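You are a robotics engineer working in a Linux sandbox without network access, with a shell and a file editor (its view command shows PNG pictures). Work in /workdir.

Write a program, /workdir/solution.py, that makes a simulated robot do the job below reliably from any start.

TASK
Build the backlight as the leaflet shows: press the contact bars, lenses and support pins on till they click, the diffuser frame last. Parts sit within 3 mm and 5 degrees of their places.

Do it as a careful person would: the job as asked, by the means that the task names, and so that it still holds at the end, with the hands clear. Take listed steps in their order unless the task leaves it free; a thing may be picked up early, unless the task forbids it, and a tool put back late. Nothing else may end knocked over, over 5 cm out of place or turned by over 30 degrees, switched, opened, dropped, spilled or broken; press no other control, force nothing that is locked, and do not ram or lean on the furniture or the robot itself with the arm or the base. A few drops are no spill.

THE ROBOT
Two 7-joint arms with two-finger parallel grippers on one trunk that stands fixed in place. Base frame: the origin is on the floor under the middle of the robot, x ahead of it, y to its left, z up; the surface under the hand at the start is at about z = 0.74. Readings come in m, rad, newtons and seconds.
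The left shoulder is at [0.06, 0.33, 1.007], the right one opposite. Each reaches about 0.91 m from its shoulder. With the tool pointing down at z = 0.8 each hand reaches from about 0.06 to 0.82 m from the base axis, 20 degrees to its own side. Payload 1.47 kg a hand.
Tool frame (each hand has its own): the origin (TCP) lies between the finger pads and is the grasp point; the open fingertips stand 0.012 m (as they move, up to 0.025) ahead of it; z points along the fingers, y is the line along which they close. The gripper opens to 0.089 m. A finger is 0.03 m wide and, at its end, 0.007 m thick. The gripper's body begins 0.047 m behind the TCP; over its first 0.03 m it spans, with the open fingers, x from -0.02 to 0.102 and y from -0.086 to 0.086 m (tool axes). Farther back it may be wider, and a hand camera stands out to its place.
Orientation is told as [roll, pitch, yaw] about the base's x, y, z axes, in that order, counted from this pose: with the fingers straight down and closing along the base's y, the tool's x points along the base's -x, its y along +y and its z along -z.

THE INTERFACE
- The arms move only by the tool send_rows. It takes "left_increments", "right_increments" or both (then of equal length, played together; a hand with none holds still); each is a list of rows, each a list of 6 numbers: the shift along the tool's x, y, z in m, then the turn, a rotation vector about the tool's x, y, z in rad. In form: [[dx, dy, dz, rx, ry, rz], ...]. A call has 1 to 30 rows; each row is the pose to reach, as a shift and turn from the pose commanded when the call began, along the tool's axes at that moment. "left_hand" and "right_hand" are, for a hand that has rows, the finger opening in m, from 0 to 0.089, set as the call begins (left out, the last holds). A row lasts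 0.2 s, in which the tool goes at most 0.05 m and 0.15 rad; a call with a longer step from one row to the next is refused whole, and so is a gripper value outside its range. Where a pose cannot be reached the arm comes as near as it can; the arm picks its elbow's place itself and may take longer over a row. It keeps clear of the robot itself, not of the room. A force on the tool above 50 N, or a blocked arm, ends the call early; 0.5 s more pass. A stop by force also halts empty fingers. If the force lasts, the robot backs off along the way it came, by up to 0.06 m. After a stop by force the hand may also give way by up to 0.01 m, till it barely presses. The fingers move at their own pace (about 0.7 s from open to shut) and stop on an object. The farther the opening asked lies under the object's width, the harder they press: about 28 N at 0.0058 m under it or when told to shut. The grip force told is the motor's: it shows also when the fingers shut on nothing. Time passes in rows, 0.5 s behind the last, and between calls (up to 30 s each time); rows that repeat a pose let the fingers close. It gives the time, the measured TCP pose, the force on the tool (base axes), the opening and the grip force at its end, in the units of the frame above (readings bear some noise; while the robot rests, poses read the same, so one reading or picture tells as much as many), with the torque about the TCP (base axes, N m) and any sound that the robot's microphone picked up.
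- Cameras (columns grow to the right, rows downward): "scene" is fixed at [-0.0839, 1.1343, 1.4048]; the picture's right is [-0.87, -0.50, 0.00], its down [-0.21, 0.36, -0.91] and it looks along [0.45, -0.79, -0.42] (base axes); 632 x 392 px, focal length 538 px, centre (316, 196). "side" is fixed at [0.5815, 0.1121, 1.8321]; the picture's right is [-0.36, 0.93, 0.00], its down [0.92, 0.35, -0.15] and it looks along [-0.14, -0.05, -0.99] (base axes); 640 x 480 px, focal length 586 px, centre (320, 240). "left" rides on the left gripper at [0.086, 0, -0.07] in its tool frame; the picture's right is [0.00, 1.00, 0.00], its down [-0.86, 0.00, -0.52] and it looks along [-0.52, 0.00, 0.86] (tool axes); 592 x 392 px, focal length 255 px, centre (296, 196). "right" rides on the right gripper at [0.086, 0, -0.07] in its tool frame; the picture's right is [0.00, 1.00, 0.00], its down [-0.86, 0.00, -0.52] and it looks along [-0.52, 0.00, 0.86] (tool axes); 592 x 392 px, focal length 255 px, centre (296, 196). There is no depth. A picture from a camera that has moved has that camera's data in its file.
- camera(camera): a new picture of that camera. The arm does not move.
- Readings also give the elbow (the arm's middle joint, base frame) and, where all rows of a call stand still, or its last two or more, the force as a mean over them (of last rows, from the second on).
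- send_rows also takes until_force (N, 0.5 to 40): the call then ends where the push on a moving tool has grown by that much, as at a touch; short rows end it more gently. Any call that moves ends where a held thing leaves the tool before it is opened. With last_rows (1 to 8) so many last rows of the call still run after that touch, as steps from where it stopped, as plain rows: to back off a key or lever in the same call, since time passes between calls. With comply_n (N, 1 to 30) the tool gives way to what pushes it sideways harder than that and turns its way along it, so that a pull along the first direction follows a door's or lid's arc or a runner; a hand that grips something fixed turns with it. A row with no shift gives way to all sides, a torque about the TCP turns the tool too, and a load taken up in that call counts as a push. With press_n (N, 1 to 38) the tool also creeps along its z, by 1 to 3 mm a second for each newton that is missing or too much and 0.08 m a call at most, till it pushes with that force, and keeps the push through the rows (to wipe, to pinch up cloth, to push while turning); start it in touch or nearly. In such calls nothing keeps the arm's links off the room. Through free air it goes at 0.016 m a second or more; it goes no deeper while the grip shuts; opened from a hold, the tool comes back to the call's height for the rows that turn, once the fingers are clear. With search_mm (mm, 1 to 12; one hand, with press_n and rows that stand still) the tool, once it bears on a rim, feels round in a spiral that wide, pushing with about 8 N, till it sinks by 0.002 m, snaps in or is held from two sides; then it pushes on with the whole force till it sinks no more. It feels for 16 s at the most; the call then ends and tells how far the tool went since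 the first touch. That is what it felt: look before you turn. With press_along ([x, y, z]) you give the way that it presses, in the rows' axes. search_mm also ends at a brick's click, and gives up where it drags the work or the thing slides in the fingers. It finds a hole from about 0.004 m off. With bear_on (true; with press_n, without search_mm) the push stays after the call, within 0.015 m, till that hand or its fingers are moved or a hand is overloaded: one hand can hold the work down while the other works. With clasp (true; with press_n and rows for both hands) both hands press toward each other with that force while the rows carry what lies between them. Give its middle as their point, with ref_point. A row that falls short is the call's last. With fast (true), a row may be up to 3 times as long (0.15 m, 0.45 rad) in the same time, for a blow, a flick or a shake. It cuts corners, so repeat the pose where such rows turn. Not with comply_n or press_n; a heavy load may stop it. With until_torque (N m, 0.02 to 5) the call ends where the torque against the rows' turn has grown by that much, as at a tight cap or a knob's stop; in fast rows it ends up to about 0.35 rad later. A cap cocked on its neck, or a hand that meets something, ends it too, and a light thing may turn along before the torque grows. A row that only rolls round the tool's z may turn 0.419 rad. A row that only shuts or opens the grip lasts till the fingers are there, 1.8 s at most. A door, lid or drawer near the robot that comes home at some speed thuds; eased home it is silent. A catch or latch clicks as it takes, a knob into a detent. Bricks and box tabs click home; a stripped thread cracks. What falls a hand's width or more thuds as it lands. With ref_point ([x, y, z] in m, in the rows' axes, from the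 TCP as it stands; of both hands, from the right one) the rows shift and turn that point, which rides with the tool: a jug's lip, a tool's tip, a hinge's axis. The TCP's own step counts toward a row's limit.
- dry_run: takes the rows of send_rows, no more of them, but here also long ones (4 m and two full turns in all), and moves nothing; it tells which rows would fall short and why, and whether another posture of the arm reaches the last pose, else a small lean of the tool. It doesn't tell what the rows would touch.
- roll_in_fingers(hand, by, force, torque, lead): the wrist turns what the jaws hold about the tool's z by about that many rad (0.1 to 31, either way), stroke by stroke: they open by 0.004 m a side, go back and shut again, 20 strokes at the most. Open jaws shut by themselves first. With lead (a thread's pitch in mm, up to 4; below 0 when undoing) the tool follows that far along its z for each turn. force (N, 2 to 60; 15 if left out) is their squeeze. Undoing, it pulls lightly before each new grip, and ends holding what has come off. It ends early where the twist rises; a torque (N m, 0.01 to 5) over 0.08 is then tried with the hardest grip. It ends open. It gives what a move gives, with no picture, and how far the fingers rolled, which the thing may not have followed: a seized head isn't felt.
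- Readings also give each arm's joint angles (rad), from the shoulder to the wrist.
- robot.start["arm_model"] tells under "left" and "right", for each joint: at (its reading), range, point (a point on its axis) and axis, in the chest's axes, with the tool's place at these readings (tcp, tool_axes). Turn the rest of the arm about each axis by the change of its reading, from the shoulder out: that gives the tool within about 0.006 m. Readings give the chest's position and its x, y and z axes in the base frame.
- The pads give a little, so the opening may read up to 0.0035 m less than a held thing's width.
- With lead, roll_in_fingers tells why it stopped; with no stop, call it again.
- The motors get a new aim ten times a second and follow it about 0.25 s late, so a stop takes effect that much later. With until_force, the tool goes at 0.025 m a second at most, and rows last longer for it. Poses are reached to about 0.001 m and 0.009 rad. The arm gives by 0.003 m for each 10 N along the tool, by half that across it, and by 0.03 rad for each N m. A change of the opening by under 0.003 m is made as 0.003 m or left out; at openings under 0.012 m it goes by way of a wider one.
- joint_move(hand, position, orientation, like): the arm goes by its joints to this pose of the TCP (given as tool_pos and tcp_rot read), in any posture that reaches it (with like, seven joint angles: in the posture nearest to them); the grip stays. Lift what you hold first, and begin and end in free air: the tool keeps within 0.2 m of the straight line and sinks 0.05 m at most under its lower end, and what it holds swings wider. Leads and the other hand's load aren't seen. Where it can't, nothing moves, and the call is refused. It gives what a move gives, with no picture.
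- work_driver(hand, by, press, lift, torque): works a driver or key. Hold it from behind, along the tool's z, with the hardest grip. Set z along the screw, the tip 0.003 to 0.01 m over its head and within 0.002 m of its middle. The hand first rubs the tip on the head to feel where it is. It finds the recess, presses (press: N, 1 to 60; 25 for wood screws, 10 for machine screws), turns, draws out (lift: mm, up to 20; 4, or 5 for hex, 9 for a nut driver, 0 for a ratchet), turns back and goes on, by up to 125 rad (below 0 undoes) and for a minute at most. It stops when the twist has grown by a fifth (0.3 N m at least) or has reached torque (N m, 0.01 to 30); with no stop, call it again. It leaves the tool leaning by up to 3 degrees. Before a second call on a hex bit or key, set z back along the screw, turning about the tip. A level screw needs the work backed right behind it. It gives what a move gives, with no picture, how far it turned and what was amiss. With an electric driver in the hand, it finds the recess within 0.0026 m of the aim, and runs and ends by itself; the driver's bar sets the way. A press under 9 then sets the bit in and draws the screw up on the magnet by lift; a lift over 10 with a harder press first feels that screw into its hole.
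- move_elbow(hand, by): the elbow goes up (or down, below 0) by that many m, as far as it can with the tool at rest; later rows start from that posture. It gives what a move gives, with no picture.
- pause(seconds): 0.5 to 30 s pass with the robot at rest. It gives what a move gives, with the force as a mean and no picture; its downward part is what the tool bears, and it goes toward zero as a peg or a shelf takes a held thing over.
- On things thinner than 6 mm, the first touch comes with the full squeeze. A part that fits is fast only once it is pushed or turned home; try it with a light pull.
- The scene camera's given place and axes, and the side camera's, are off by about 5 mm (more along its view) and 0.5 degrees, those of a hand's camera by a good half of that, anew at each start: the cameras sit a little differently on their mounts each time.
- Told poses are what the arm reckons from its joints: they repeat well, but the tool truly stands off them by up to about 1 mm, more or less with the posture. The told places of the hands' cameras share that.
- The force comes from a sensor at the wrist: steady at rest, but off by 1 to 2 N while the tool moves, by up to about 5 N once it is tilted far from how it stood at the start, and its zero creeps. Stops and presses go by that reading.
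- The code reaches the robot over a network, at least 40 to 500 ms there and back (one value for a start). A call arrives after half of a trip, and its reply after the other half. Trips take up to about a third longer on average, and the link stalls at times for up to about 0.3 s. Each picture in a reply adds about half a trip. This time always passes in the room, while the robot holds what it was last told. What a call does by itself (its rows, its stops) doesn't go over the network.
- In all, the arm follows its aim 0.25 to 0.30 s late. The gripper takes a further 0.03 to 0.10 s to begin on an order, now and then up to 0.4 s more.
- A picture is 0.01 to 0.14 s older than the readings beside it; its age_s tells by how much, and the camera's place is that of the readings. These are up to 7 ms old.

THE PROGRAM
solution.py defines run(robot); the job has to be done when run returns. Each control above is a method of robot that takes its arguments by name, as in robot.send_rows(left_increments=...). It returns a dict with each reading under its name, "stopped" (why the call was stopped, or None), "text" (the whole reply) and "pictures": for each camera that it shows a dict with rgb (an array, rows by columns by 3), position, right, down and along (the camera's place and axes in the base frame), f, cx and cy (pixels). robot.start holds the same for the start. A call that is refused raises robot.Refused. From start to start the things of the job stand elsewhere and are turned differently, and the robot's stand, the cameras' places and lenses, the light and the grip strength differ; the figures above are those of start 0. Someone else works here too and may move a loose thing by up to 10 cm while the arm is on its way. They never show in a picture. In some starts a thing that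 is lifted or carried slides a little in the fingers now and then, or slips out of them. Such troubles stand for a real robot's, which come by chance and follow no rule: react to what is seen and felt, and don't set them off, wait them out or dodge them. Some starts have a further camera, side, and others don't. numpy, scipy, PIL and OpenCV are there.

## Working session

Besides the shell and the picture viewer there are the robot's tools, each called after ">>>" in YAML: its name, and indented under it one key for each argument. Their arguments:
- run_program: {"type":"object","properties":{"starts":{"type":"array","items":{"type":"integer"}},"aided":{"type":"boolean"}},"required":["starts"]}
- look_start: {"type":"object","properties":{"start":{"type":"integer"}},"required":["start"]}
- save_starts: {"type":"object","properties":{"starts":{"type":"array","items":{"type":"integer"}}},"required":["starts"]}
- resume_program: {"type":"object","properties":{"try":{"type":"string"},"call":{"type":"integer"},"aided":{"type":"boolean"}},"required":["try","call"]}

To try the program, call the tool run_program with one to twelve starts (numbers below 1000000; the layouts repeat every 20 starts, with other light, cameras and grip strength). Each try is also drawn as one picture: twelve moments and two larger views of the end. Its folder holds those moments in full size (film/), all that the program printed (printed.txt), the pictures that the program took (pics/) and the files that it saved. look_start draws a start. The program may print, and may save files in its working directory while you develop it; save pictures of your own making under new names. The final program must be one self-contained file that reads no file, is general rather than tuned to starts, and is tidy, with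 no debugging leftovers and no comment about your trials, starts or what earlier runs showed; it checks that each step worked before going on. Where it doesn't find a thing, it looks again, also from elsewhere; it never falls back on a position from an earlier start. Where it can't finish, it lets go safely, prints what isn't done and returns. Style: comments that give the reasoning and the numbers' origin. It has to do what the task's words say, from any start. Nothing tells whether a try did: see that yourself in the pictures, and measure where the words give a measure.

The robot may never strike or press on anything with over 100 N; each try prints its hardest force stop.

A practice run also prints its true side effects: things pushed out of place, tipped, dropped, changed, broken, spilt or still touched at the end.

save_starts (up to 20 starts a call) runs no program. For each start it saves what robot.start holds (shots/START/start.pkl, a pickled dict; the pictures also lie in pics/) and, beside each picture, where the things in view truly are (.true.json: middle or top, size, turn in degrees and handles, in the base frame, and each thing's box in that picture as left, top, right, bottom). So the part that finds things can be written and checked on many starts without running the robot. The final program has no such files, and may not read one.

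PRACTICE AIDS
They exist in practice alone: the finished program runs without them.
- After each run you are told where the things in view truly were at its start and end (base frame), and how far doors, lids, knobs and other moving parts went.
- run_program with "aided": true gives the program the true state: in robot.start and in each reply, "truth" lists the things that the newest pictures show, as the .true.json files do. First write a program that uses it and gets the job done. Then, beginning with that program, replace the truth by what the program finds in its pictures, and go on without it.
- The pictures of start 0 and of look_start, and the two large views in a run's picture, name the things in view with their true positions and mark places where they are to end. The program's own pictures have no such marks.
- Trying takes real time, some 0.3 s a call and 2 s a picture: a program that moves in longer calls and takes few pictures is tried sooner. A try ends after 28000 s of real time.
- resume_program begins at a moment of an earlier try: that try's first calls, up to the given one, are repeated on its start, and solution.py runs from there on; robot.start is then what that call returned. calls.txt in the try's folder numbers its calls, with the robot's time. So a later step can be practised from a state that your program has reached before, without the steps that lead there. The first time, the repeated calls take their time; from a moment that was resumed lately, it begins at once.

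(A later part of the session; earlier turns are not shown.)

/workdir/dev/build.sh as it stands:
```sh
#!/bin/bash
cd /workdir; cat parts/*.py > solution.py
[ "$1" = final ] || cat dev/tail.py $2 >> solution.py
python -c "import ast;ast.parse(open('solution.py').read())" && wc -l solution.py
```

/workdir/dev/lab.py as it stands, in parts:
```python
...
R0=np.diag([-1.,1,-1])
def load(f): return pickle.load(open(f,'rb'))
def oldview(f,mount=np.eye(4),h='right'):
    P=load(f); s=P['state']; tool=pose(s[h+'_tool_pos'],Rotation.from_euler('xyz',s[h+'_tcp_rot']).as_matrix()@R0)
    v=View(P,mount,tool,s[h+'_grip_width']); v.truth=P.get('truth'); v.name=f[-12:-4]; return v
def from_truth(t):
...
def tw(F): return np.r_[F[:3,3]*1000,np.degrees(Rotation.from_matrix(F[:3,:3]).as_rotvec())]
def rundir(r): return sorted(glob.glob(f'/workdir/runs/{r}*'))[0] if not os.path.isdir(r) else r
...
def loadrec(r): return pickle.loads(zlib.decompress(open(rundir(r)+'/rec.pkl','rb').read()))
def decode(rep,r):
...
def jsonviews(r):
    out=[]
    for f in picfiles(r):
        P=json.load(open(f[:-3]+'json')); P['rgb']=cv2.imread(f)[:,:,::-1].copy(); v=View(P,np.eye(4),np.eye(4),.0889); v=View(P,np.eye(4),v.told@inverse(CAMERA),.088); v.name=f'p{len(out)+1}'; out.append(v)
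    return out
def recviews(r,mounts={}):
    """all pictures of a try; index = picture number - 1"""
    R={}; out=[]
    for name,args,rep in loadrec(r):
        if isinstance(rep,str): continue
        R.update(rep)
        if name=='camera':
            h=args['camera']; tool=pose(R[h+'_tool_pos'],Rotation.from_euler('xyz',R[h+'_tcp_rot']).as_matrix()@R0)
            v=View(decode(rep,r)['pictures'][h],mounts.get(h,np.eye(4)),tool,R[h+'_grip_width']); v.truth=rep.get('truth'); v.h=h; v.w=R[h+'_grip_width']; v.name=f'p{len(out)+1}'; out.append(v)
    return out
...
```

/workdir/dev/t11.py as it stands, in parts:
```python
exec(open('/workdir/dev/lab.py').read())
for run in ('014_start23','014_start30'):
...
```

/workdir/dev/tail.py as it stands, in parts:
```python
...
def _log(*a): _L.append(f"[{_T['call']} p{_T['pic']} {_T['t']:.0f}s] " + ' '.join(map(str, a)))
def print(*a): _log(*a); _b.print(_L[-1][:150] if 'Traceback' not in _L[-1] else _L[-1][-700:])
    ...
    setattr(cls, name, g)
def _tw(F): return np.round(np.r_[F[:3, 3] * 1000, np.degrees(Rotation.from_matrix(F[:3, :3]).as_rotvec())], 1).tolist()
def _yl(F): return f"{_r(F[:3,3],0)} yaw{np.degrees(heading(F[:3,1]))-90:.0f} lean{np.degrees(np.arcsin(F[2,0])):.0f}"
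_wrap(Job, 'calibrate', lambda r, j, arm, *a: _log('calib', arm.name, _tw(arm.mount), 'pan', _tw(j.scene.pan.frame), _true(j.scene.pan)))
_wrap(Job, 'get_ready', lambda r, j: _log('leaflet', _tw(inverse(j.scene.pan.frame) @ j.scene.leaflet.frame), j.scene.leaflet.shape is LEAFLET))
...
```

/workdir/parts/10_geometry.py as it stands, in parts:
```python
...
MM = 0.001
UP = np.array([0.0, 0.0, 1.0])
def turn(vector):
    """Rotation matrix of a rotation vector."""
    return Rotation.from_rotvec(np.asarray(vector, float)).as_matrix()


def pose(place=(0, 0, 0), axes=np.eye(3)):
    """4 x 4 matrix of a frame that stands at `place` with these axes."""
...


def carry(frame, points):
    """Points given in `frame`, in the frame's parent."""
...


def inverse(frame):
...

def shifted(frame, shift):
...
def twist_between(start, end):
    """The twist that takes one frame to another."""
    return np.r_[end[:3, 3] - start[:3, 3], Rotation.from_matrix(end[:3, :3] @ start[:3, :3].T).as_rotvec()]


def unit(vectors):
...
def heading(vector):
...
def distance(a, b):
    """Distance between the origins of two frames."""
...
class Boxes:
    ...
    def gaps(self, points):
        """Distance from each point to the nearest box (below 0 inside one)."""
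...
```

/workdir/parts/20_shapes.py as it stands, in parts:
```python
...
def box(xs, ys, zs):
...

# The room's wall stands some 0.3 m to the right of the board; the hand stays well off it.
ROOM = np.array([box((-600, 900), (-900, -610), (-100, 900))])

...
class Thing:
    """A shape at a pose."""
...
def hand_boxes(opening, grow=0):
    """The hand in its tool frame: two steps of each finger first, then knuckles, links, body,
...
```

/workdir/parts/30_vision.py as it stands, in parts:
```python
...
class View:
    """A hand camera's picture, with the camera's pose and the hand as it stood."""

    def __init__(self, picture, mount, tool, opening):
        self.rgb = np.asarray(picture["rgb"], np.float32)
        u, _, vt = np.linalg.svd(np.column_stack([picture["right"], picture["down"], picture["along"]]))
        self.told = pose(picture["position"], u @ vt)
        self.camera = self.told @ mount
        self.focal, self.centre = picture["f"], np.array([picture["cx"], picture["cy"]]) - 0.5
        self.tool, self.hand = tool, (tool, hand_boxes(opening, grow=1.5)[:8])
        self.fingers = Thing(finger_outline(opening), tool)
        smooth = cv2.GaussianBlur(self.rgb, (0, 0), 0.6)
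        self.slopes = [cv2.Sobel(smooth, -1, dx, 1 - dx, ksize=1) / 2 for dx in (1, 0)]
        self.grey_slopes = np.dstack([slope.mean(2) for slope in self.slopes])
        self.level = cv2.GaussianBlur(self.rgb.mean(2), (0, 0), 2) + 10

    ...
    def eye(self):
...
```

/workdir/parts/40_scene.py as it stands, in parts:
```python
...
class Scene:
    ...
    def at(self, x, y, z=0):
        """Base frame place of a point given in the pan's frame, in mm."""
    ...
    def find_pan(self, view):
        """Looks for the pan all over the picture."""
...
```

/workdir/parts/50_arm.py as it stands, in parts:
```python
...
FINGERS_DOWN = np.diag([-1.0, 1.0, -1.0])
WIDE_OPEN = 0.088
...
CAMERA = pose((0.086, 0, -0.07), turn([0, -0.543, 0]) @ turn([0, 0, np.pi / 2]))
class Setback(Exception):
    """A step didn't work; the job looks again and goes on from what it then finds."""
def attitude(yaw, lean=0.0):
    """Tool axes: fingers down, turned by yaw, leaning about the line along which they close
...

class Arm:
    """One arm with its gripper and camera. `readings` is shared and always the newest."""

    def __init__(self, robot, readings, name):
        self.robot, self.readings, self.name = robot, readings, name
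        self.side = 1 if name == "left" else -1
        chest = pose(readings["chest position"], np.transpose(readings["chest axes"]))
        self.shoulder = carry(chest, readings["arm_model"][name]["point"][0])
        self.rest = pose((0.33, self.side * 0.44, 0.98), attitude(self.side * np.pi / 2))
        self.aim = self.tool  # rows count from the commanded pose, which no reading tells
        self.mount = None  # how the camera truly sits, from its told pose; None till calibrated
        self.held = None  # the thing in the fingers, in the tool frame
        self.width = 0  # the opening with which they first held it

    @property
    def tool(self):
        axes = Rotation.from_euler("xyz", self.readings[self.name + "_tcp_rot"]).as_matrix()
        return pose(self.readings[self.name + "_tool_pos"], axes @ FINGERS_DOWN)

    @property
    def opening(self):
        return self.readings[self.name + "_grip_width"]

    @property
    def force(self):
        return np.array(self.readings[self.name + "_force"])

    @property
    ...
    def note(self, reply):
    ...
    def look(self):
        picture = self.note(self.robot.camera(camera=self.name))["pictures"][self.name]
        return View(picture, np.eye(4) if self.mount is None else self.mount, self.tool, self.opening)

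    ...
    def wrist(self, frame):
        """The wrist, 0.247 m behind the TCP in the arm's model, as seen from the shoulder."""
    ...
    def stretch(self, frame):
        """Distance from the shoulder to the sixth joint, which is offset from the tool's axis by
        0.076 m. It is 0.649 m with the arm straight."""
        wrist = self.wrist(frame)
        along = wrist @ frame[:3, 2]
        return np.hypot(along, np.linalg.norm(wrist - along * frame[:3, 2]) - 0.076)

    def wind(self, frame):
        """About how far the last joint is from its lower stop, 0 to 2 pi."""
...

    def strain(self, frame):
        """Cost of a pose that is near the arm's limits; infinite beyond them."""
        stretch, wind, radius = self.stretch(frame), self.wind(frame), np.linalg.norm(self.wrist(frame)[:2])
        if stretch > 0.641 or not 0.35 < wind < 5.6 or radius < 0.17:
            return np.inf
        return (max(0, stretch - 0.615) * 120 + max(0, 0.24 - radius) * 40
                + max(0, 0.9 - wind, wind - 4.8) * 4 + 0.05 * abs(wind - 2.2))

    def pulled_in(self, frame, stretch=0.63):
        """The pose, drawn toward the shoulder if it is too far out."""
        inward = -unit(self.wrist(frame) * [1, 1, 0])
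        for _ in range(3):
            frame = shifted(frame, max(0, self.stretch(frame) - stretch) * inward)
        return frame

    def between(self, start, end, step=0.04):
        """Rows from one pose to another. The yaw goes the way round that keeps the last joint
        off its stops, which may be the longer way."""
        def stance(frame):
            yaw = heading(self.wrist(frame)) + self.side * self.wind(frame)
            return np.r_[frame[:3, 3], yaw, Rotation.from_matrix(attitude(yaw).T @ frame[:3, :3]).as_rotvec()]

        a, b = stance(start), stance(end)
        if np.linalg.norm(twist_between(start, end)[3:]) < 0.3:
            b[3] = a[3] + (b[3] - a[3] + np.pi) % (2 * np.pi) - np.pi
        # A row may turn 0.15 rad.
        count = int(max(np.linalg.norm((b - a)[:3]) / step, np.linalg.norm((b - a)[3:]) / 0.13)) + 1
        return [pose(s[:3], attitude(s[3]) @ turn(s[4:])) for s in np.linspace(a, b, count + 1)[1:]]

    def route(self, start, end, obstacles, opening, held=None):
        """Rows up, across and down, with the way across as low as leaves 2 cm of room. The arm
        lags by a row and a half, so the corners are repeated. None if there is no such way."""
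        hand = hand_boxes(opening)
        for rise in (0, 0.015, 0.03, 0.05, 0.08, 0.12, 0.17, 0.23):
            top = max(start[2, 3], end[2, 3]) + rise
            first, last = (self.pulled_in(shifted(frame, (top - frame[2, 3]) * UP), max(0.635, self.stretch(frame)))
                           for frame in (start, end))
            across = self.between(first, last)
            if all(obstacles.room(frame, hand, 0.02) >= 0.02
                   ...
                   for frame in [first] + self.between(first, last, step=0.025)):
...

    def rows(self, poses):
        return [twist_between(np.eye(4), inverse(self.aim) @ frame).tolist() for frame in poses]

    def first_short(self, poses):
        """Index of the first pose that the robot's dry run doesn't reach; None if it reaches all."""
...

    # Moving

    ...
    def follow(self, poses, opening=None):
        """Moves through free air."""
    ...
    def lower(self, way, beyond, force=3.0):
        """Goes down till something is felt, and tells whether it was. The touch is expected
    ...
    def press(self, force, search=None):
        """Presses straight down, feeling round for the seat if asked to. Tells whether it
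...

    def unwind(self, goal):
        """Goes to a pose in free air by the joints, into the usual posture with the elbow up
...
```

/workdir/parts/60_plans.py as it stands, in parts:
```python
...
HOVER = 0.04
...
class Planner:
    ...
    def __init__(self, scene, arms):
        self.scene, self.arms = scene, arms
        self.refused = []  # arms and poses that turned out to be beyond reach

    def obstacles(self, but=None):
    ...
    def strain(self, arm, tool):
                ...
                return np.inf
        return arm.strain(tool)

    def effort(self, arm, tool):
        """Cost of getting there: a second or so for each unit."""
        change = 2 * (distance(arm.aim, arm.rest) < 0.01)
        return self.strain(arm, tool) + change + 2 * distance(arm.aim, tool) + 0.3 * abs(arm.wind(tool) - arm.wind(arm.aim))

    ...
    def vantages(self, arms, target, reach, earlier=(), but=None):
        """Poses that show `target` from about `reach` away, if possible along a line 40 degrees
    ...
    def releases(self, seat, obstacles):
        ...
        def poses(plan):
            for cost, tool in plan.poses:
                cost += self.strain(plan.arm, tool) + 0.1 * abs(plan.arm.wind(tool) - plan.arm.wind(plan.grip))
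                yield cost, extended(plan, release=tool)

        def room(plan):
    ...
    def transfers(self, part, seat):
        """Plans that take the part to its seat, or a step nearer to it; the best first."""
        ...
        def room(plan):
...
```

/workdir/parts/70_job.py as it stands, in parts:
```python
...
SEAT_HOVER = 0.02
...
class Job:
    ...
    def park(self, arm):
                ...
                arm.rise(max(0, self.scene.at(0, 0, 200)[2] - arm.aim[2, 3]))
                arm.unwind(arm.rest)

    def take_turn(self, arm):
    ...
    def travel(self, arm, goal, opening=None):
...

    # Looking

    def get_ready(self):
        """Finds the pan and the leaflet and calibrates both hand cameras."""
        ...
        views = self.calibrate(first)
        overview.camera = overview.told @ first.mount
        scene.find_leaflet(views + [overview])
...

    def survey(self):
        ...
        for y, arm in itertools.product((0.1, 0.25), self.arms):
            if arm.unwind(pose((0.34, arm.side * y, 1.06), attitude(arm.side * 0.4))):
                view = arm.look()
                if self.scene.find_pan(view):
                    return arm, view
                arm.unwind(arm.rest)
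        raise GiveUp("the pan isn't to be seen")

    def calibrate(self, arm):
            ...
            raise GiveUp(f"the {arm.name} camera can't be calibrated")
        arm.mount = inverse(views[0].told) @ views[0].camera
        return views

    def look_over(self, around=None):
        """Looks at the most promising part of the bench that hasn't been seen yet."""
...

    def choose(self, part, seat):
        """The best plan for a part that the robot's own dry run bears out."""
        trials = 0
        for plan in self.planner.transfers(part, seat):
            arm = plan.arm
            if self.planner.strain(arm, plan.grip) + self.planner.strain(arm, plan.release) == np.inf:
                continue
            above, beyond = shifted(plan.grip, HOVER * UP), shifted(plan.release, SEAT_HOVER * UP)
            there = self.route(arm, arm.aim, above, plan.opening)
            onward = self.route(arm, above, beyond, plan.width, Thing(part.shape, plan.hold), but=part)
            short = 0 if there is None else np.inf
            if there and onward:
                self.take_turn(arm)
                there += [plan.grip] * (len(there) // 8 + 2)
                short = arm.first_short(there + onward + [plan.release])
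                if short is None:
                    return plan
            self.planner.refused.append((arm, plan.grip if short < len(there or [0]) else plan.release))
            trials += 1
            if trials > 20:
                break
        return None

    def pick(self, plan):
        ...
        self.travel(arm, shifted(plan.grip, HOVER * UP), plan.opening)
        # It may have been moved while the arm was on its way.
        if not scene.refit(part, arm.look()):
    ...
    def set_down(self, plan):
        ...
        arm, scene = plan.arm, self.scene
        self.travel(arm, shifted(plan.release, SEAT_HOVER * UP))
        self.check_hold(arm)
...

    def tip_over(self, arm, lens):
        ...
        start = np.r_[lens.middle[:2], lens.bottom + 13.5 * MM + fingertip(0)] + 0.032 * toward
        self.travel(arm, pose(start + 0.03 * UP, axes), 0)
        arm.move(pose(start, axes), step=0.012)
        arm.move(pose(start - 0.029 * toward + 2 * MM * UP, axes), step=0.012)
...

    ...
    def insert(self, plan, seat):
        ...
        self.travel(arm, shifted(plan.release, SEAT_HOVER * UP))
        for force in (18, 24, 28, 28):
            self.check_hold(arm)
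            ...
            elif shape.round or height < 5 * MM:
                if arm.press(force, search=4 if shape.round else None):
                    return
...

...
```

```bash
cd /workdir && python - <<'EOF'
def sub(f, a, b):
    s = open(f).read(); assert s.count(a) == 1, (f, a, s.count(a)); open(f, 'w').write(s.replace(a, b))
def cut(f, a, b, new):
    s = open(f).read(); i = s.index(a); j = s.index(b, i) if b else len(s); open(f, 'w').write(s[:i] + new + s[j:])
g='parts/10_geometry.py'
sub(g, '''    return Rotation.from_rotvec(np.asarray(vector, float)).as_matrix()
''', '''    return cv2.Rodrigues(np.array(vector, float))[0]


def rotation_vector(axes):
    return Rotation.from_matrix(axes).as_rotvec()
''')
sub(g, "Rotation.from_matrix(end[:3, :3] @ start[:3, :3].T).as_rotvec()]", "rotation_vector(end[:3, :3] @ start[:3, :3].T)]")
sub('parts/20_shapes.py', '''# The room's wall stands some 0.3 m to the right of the board; the hand stays well off it.
ROOM = np.array([box((-600, 900), (-900, -610), (-100, 900))])''', '''# The room's wall stands 0.26 m to the right of the board; hand and elbow stay 5 cm off it.
ROOM = np.array([box((-900, 900), (-900, -590), (-100, 900))])''')
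v='parts/30_vision.py'
cut(v, "    def __init__(self, picture, mount, tool, opening):", "        self.focal, self.centre", '''    def __init__(self, picture, tool, mount, opening):
        self.rgb = np.asarray(picture["rgb"], np.float32)
        self.camera = tool @ mount
''')
a='parts/50_arm.py'
sub(a, '''class Arm:
''', '''class Linkage:
    """The joints of one arm, from the model that the robot gives."""

    def __init__(self, model, chest):
        self.chest, self.told = chest, np.array(model["at"])
        self.points, self.axes = np.array(model["point"]), unit(model["axis"])
        self.tool = pose(model["tcp"], np.transpose(model["tool_axes"]))
        self.low, self.high = np.transpose(model["range"])

    def place(self, angles):
        """The tool's pose and each joint's point and axis, in the base frame."""
        frame, points, axes = self.chest, [], []
        for point, axis, change in zip(self.points, self.axes, angles - self.told):
            points.append(carry(frame, point))
            axes.append(frame[:3, :3] @ axis)
            spin = turn(change * axis)
            frame = frame @ pose(point - spin @ point, spin)
        return frame @ self.tool, np.array(points), np.array(axes)

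    def solve(self, angles, goal, free=np.ones(7)):
        """The angles at which the tool is at the goal, by the least motion of the free joints;
        None if it doesn't get there."""
        for _ in range(30):
            tool, points, axes = self.place(angles)
            miss = twist_between(tool, goal)
            if np.linalg.norm(miss) < 0.001:
                return angles
            slopes = np.hstack([np.cross(axes, tool[:3, 3] - points), axes]).T * free
            step = slopes.T @ np.linalg.solve(slopes @ slopes.T + 2e-5 * np.eye(6), miss)
            angles = angles + step * min(1, 0.4 / np.abs(step).max())
        return None

    def allows(self, angles, obstacles=None):
        """Whether the joints are 0.1 rad off their stops, and the links (65 mm in radius) off
        the obstacles."""
        if angles is None or np.any(angles < self.low + 0.1) or np.any(angles > self.high - 0.1):
            return False
        return obstacles is None or obstacles.gaps(self.place(angles)[1][2:]).min() > 0.065

    def trace(self, angles, rows, obstacles):
        """The angles after the rows, which the robot follows by the least motion too. None if
        that isn't allowed, or if the joints whirl, as they do where two axes line up."""
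        for row in rows:
            before, angles = angles, self.solve(angles, row)
            if not self.allows(angles, obstacles) or np.abs(angles - before).max() > 0.45:
                return None
        return angles


class Arm:
''')
cut(a, "        chest = pose(readings", "        self.rest = ", '''        chest = pose(readings["chest position"], np.transpose(readings["chest axes"]))
        self.linkage = Linkage(readings["arm_model"][name], chest)
        self.shoulder = carry(chest, self.linkage.points[0])
''')
sub(a, '''        self.mount = None  # how the camera truly sits, from its told pose; None till calibrated
''', '''        picture = readings["pictures"][name]
        axes = turn(rotation_vector(np.column_stack([picture["right"], picture["down"], picture["along"]])))
        self.mount = inverse(self.tool) @ pose(picture["position"], axes)  # the camera in the tool frame
''')
sub(a, '''    @property
    def opening(self):''', '''    @property
    def angles(self):
        return np.array(self.readings[self.name + "_joint angles"])

    @property
    def opening(self):''')
sub(a, "return View(picture, np.eye(4) if self.mount is None else self.mount, self.tool, self.opening)", "return View(picture, self.tool, self.mount, self.opening)")
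sub(a, "Rotation.from_matrix(attitude(yaw).T @ frame[:3, :3]).as_rotvec()]", "rotation_vector(attitude(yaw).T @ frame[:3, :3])]")
sub(a, '''    def pulled_in(self''', '''    def postures(self, goal, obstacles=None):
        """Angles for a pose whose fingers point roughly down: first with the elbow straight up
        (the third joint at 0), then with it a little to either side."""
        for roll in (0, -0.5, 0.5, -1, 1):
            guess = [-self.side * heading(self.wrist(goal)) - roll, -0.2, roll, 1.9, 0, 1.3, self.wind(goal) - np.pi]
            angles = self.linkage.solve(np.array(guess), goal, free=np.arange(7) != 2)
            if self.linkage.allows(angles, obstacles):
                yield angles

    def pulled_in(self''')
sub(a, '''    def between(self, start''', '''    def raised(self, frame, height):
        """The pose, lifted to that height if it is lower. The arm's reach is less up there."""
        return self.pulled_in(shifted(frame, max(0, height - frame[2, 3]) * UP), max(0.635, self.stretch(frame)))

    def between(self, start''')
cut(a, "    def route(self", "    def rows(self", '''    def route(self, start, end, obstacles, opening, held):
        """Rows that carry a part up, across and down, as low as leaves 2 cm of room, so that it
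        can't fall far. The arm lags by a row and a half, so the corners and the end are
        repeated. None if there is no such way."""
        hand = hand_boxes(opening)
        for rise in (0, 0.015, 0.03, 0.05, 0.08, 0.12):
            first, last = (self.raised(frame, max(start[2, 3], end[2, 3]) + rise) for frame in (start, end))
            if all(obstacles.room(frame, hand, 0.02) >= 0.02
                   and obstacles.room(frame @ held.frame, held.shape.boxes, 0.02) >= 0.02
                   for frame in [first] + self.between(first, last, step=0.025)):
                up = self.between(start, first) + [first] if distance(start, first) > 2 * MM else []
                down = [last] + self.between(last, end, step=0.03) if distance(last, end) > 2 * MM else []
                return up + self.between(first, last) + down + [end, end]
        return None

    def flight(self, goal, posture, obstacles, ground):
        """A way for the empty hand to a pose and posture: rows up, a move by the joints (its
        end and the angles there), rows down. Such a move may sink by 5 cm, and the board's
        walls are 4 cm high, so it is made 11 cm or more over the ground. None if there is none."""
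        for height in (0.11, 0.16, 0.22):
            first, last = (self.raised(frame, ground + height) for frame in (self.aim, goal))
            up = self.between(self.aim, first) if distance(self.aim, first) > MM else []
            start = self.linkage.trace(self.angles, up, None) if up else self.angles
            end = self.linkage.trace(posture, self.between(goal, last), obstacles)
            if start is not None and end is not None and all(
                    obstacles.room(tool, hand_boxes(WIDE_OPEN), 0.02) >= 0.02 and obstacles.gaps(points[2:]).min() > 0.05
                    for tool, points, _ in map(self.linkage.place, np.linspace(start, end, 16)[1:])):
                return up, (last, end), self.between(last, goal, step=0.03) + [goal, goal]
        return None

''')
cut(a, "    def first_short(self", "    # Moving", '''    def reaches(self, poses):
        """Whether the robot's dry run, which also knows its body and other arm, reaches the poses."""
        picked = np.unique(np.linspace(0, len(poses) - 1, 30).round().astype(int))
        reply = self.robot.dry_run(**{self.name + "_increments": self.rows([poses[k] for k in picked])})
        return "fall short" not in reply["text"]

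''')
cut(a, "    def unwind(self", None, '''    def swing_to(self, goal, posture):
        """Goes through free air by the joints. Rows would let the elbow drift outward."""
        angles = Rotation.from_matrix(goal[:3, :3] @ FINGERS_DOWN).as_euler("xyz")
        try:
            reply = self.note(self.robot.joint_move(hand=self.name, position=goal[:3, 3].tolist(),
                                                    orientation=angles.tolist(), like=posture.tolist()))
        except self.robot.Refused:
            return False
        self.aim = goal if distance(goal, self.tool) < 4 * MM and not reply["stopped"] else self.tool
        if reply["stopped"]:
            raise Setback(f"the {self.name} arm was stopped: {reply['stopped']}")
        return True
''')
j='parts/70_job.py'
cut(j, "    def route(self", "    # Looking", '''    def fly(self, arm, goal, opening, postures=None):
        """Takes the empty hand to a pose, while the other one waits out of the way. False if
        it can't get there."""
        obstacles = self.planner.obstacles()
        for posture in postures or arm.postures(goal, obstacles):
            way = arm.flight(goal, posture, obstacles, self.scene.pan.frame[2, 3])
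            if way is None:
                continue
            up, across, down = way
            for other in self.arms:
                if other is not arm and goal is not arm.rest:
                    self.park(other)
            if up:
                arm.follow(up)
            if arm.swing_to(*across):
                arm.follow(down, opening)
                return True
        return False

    def park(self, arm):
        if distance(arm.aim, arm.rest) > 0.01:
            self.fly(arm, arm.rest, WIDE_OPEN)

    def bring(self, arm, goal):
        """Takes the held part to a pose."""
        rows = arm.route(arm.aim, goal, self.planner.obstacles(), arm.width, arm.held)
        if rows is None:
            raise Setback("there is no free way")
        arm.follow(rows)

    def visit(self, plans):
        """Goes to the first of the planned viewpoints that its arm reaches; gives that arm."""
        for plan in itertools.islice(plans, 25):
            if self.fly(plan.arm, plan.tool, WIDE_OPEN):
                return plan.arm
        return None

''')
sub(j, '''            arm.unwind(arm.rest)
        first, overview''', '''            arm.swing_to(arm.rest, next(arm.postures(arm.rest)))
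        first, overview''')
sub(j, "overview.camera = overview.told @ first.mount", "overview.camera = overview.tool @ first.mount")
sub(j, '''            if arm.unwind(pose((0.34, arm.side * y, 1.06), attitude(arm.side * 0.4))):
                view = arm.look()
                if self.scene.find_pan(view):
                    return arm, view
                arm.unwind(arm.rest)
''', '''            goal = pose((0.34, arm.side * y, 1.06), attitude(arm.side * 0.4))
            if arm.swing_to(goal, next(arm.postures(goal))):
                arm.follow([goal, goal])
                view = arm.look()
                if self.scene.find_pan(view):
                    return arm, view
                arm.swing_to(arm.rest, next(arm.postures(arm.rest)))
''')
sub(j, "arm.mount = inverse(views[0].told) @ views[0].camera", "arm.mount = inverse(views[0].tool) @ views[0].camera")
cut(j, "    def choose(self", "        # It may have been moved", '''    def choose(self, part, seat):
        """The best plan for a part whose whole way the joints can go. The hand is then over it."""
        obstacles, refusals = self.planner.obstacles(but=part), 0
        for plan in itertools.islice(self.planner.transfers(part, seat), 600):
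            arm, above = plan.arm, shifted(plan.grip, HOVER * UP)
            postures = list(arm.postures(above, obstacles))
            onward = postures and arm.route(above, shifted(plan.release, SEAT_HOVER * UP), obstacles, plan.width,
                                            Thing(part.shape, plan.hold))
            if not onward:
                continue
            rows = [plan.grip, above] + onward + [plan.release]
            postures = [angles for angles in postures if arm.linkage.trace(angles, rows, obstacles) is not None]
            if postures:
                if self.fly(arm, above, plan.opening, postures) and arm.reaches([plan.grip] * 3 + rows + [plan.release]):
                    return plan
                refusals += 1
                if refusals > 12:
                    break
        return None

    def pick(self, plan):
        arm, part, scene = plan.arm, plan.part, self.scene
''')
s=open(j).read()
s=s.replace("self.travel(arm, shifted(plan.release, SEAT_HOVER * UP))","self.bring(arm, shifted(plan.release, SEAT_HOVER * UP))")
s=s.replace('''        self.travel(arm, pose(start + 0.03 * UP, axes), 0)
''','''        if not self.fly(arm, pose(start + 0.03 * UP, axes), 0):
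            return
''')
s=s.replace('''if arm.press(force, search=4 if shape.round else None):''','''if arm.press(force, search=4 if shape.round and attempt % 2 else None):''')
s=s.replace("for force in (18, 24, 28, 28):","for attempt, force in enumerate((20, 20, 28, 28)):")
open(j,'w').write(s)
p='parts/60_plans.py'
sub(p, "        self.refused = []  # arms and poses that turned out to be beyond reach\n", "")
cut(p, "    def strain(self", "    def effort", "")
s=open(p).read()
s=s.replace("self.strain(arm, ","arm.strain(").replace("self.strain(plan.arm, ","plan.arm.strain(")
open(p,'w').write(s)
# dev
l='dev/lab.py'
s=open(l).read()
s=s.replace("v=View(P,mount,tool,s[h+'_grip_width'])","v=View(P,tool,inverse(tool)@told(P)@mount,s[h+'_grip_width'])")
s=s.replace("def load(f)","def told(P): return pose(P['position'],turn(rotation_vector(np.column_stack([P['right'],P['down'],P['along']]))))\ndef load(f)")
s=s.replace("v=View(P,np.eye(4),np.eye(4),.0889); v=View(P,np.eye(4),v.told@inverse(CAMERA),.088)","v=View(P,told(P)@inverse(CAMERA),CAMERA,.088)")
s=s.replace("v=View(decode(rep,r)['pictures'][h],mounts.get(h,np.eye(4)),tool,R[h+'_grip_width'])","P=decode(rep,r)['pictures'][h]; M=mounts.get(h,np.eye(4)); v=View(P,tool,(inverse(tool)@told(P) if os.path.basename(rundir(r))<'015' else CAMERA)@M,R[h+'_grip_width'])")
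open(l,'w').write(s)
t='dev/tail.py'
s=open(t).read()
s=s.replace("_log('calib', arm.name, _tw(arm.mount)","_log('calib', arm.name, _tw(inverse(CAMERA) @ arm.mount, 2)")
s=s.replace("def _tw(F): return np.round(np.r_[F[:3, 3] * 1000, np.degrees(Rotation.from_matrix(F[:3, :3]).as_rotvec())], 1)","def _tw(F, k=1): return np.round(np.r_[F[:3, 3] * 1000, np.degrees(Rotation.from_matrix(F[:3, :3]).as_rotvec())], k)")
s=s.replace("x[:230]","x[:130 if name == 'dry_run' else 230]")
open(t,'w').write(s)
EOF
cat > dev/t9.py <<'EOF'
exec(open('/workdir/dev/lab.py').read())
S=decode(loadrec('014_start21')[0][2],'014_start21') 
S['pictures']={h:json.load(open(f'/workdir/runs/014_start21/pics/000_{h}.json')) for h in('left','right')} if glob.glob('/workdir/runs/014_start21/pics/000_left.json') else {h:json.load(open(f'/workdir/start0/pics/000_{h}.json')) for h in('left','right')}
for h in('right','left'):
    A=Arm(None,S,h); print(tw(inverse(CAMERA)@A.mount))
    for p,yaw,lean in [((.33,.44,.98),1.57,0),((.34,.1,1.06),.4,0),((.6,0,.78),2,0),((.3,.3,.78),3,.3),((.25,.1,.78),-1.5,-.3),((.74,.5,.78),.8,.2),((.26,.3,.78),1,.5)]:
        g=pose(np.array(p)*[1,A.side,1],attitude(A.side*yaw,lean)); t=time.time(); Q=list(A.postures(g)); 
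        print(p,round(A.wind(g)-np.pi,2),round(A.stretch(g),3),len(Q),Q[0] if Q else None,A.linkage.place(Q[0])[1][3] if Q else '',round(time.time()-t,3))
EOF
python dev/t9.py
```

```text
[ 0.2  -0.1  -0.99  0.   -0.03 -0.02]
(0.33, 0.44, 0.98) -1.96 0.308 3 [-0.39 -0.64  0.    2.57 -0.    1.21 -1.96] [-0.06 -0.28  1.27] 0.015
(0.34, 0.1, 1.06) -2.05 0.415 3 [ 0.69 -0.4   0.    2.16 -0.    1.37 -2.05] [ 0.01 -0.37  1.3 ] 0.014
(0.6, 0, 0.78) -0.59 0.557 5 [ 0.55  0.77  0.    1.48  0.    0.89 -0.59] [ 0.27 -0.2   1.18] 0.006
(0.3, 0.3, 0.78) -0.02 0.097 0 None  0.008
(0.25, 0.1, 0.78) 2.35 0.168 5 [ 0.96 -0.2   0.    2.97  0.95  0.19  1.68] [ 0.06 -0.34  1.3 ] 0.007
(0.74, 0.5, 0.78) -2.62 0.669 0 None  0.03
(0.26, 0.3, 0.78) -2.4 0.203 5 [-0.17 -0.21  0.    2.91  0.48  0.86 -2.71] [ 0.05 -0.33  1.3 ] 0.006
[ 1.1  -0.51 -0.18 -0.02 -0.   -0.06]
(0.33, 0.44, 0.98) -1.96 0.308 3 [-0.39 -0.64  0.    2.57  0.    1.21 -1.96] [-0.06  0.28  1.27] 0.015
(0.34, 0.1, 1.06) -2.05 0.415 3 [ 0.69 -0.4   0.    2.16  0.    1.37 -2.05] [0.01 0.37 1.3 ] 0.014
(0.6, 0, 0.78) -0.59 0.557 5 [ 0.55  0.77  0.    1.48  0.    0.89 -0.59] [0.27 0.2  1.18] 0.006
(0.3, 0.3, 0.78) -0.02 0.097 0 None  0.008
(0.25, 0.1, 0.78) 2.35 0.168 5 [ 0.96 -0.2   0.    2.97  0.95  0.19  1.68] [0.06 0.34 1.3 ] 0.007
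(0.74, 0.5, 0.78) -2.62 0.669 0 None  0.029
(0.26, 0.3, 0.78) -2.4 0.203 5 [-0.17 -0.21  0.    2.91  0.48  0.86 -2.71] [0.05 0.33 1.3 ] 0.006
```

```bash
cd /workdir && python - <<'EOF'
f='parts/50_arm.py'; s=open(f).read()
a=s.index("        stretch, wind, radius = "); b=s.index("    def postures(")
s=s[:a]+'''        stretch, wind = self.stretch(frame), self.wind(frame)
        if not (0.18 < stretch < 0.641 and 0.3 < wind < 2 * np.pi - 0.3):
            return np.inf
        return max(0, stretch - 0.615) * 120 + max(0, 0.24 - stretch) * 40 + max(0, abs(wind - np.pi) - 2.3) * 4

'''+s[b:]
s=s.replace("It is 0.649 m with the arm straight.","It is 0.649 m with the arm straight, and about 0.16 m with it folded.")
open(f,'w').write(s)
EOF
cat dev/t8.py | head -40; ls runs/006_start29 | tr '\n' ' '; ls runs/008_start29 runs/009_start29 runs/010_start29 | tr '\n' ' '
```

```text
from lab import *
for s in range(0,20,3):
    st=load(f'../shots/{s}/start.pkl'); o=[]
    for h in('left','right'):
        tool=pose(st[h+'_tool_pos'],Rotation.from_euler('xyz',st[h+'_tcp_rot']).as_matrix()@R0); v=View(st['pictures'][h],np.eye(4),tool,.0889); o.append(tw(inverse(tool@CAMERA)@v.told))
    print(s,*o,v.focal)
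def desc(T): return f"{T.shape.name[-4:]} {np.round((T.middle-sc.pan.frame[:3,3])*1000).astype(int).tolist()} t{np.degrees(T.tilt):.0f} s{T.score:.2f}"
V=jsonviews('011_start23'); M=load('/tmp/M.pkl'); sc=Scene(); sc.pan=Thing(PAN,pose((.473,-.095,.75)))
for k,v in enumerate(V): v.camera=v.told@M['23r' if k<5 else '23l']
sc.find_leaflet(V[:5]); sc.begin_search(); ims=[]
for v in V[1:9]+V[13:14]+V[17:18]:
    sc.loose=[]; sc.take_in(v); print(v.name,[desc(t) for t in sc.loose]); ims.append(overlay(v,sc.loose,sc=1))
save(ims[:1]+ims[2:],3)
c0.pkl c0.png c1.pkl c1.png c2.pkl c2.png c3.pkl c3.png c4.pkl c4.png calls.txt film film.png g0.pkl g0.png k00.pkl k00.png k01.pkl k01.png k02.pkl k02.png k03.pkl k03.png k04.pkl k04.png k05.pkl k05.png k06.pkl k06.png pics printed.txt s0.pkl s0.png s1.pkl s1.png s2.pkl s2.png s3.pkl s3.png solution.py runs/008_start29: calls.txt film film.png l0.pkl l0.png l1.pkl l1.png l2a.pkl l2a.png l2b.pkl l2b.png l2c.pkl l2c.png l2d.pkl l2d.png p0.pkl p0.png p1.pkl p1.png p2a.pkl p2a.png p2b.pkl p2b.png p2c.pkl p2c.png p2d.pkl p2d.png pics printed.txt solution.py  runs/009_start29: 0b.pkl 0b.png 0c.pkl 0c.png 0d0.pkl 0d0.png 0d1.pkl 0d1.png 0d2.pkl 0d2.png 0d3.pkl 0d3.png 0e.pkl 0e.png 0f.pkl 0f.png 1b.pkl 1b.png 1c.pkl 1c.png 1d0.pkl 1d0.png 1d1.pkl 1d1.png 1d2.pkl 1d2.png 1d3.pkl 1d3.png 1e.pkl 1e.png 1f.pkl 1f.png 2b.pkl 2b.png 2c.pkl 2c.png 2d0.pkl 2d0.png 2d1.pkl 2d1.png 2d2.pkl 2d2.png 2d3.pkl 2d3.png 2e.pkl 2e.png 2f.pkl 2f.png a.pkl a.png calls.txt film film.png pics printed.txt solution.py  runs/010_start29: 0back.pkl 0back.png 0push.pkl 0push.png 0rel.pkl 0rel.png 1back.pkl 1back.png 1push.pkl 1push.png 1rel.pkl 1rel.png 1touch.pkl 1touch.png 2push.pkl 2push.png 2rel.pkl 2rel.png a.pkl a.png calls.txt film film.png pics printed.txt solution.py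 
```

```bash
cd /workdir && cat > dev/x2.py <<'EOF'

def _build(self):
    self.get_ready()
    sc = self.scene
    n = 0
    while n < 9 and (sc.worth >= 1).sum() > 10 and self.look_over(sc.at(0, -250)): n += 1
    _log('SEARCHED', n)
    seen = {}
    for name, a, r in self.arms[0].robot.log:
        if isinstance(r, dict):
            for t in r.get('truth') or []:
                if t['name'].endswith(('lens', 'pin')): seen[tuple(np.round(t['centre'], 3))] = t
    for c, t in seen.items():
        views = []
        for _ in range(3):
            arm = self.visit(self.planner.vantages(self.arms, np.array(c), 0.15, views))
            if arm: views.append(arm.look())
        _log('SAMPLE', _json.dumps(dict(name=t['name'], c=list(map(float, t['centre'])), tilt=t['tilt'], yaw=t['yaw'], n=len(views))))
Job.build = _build
EOF
dev/build.sh dev dev/x2.py
```

```text
1948 solution.py
```

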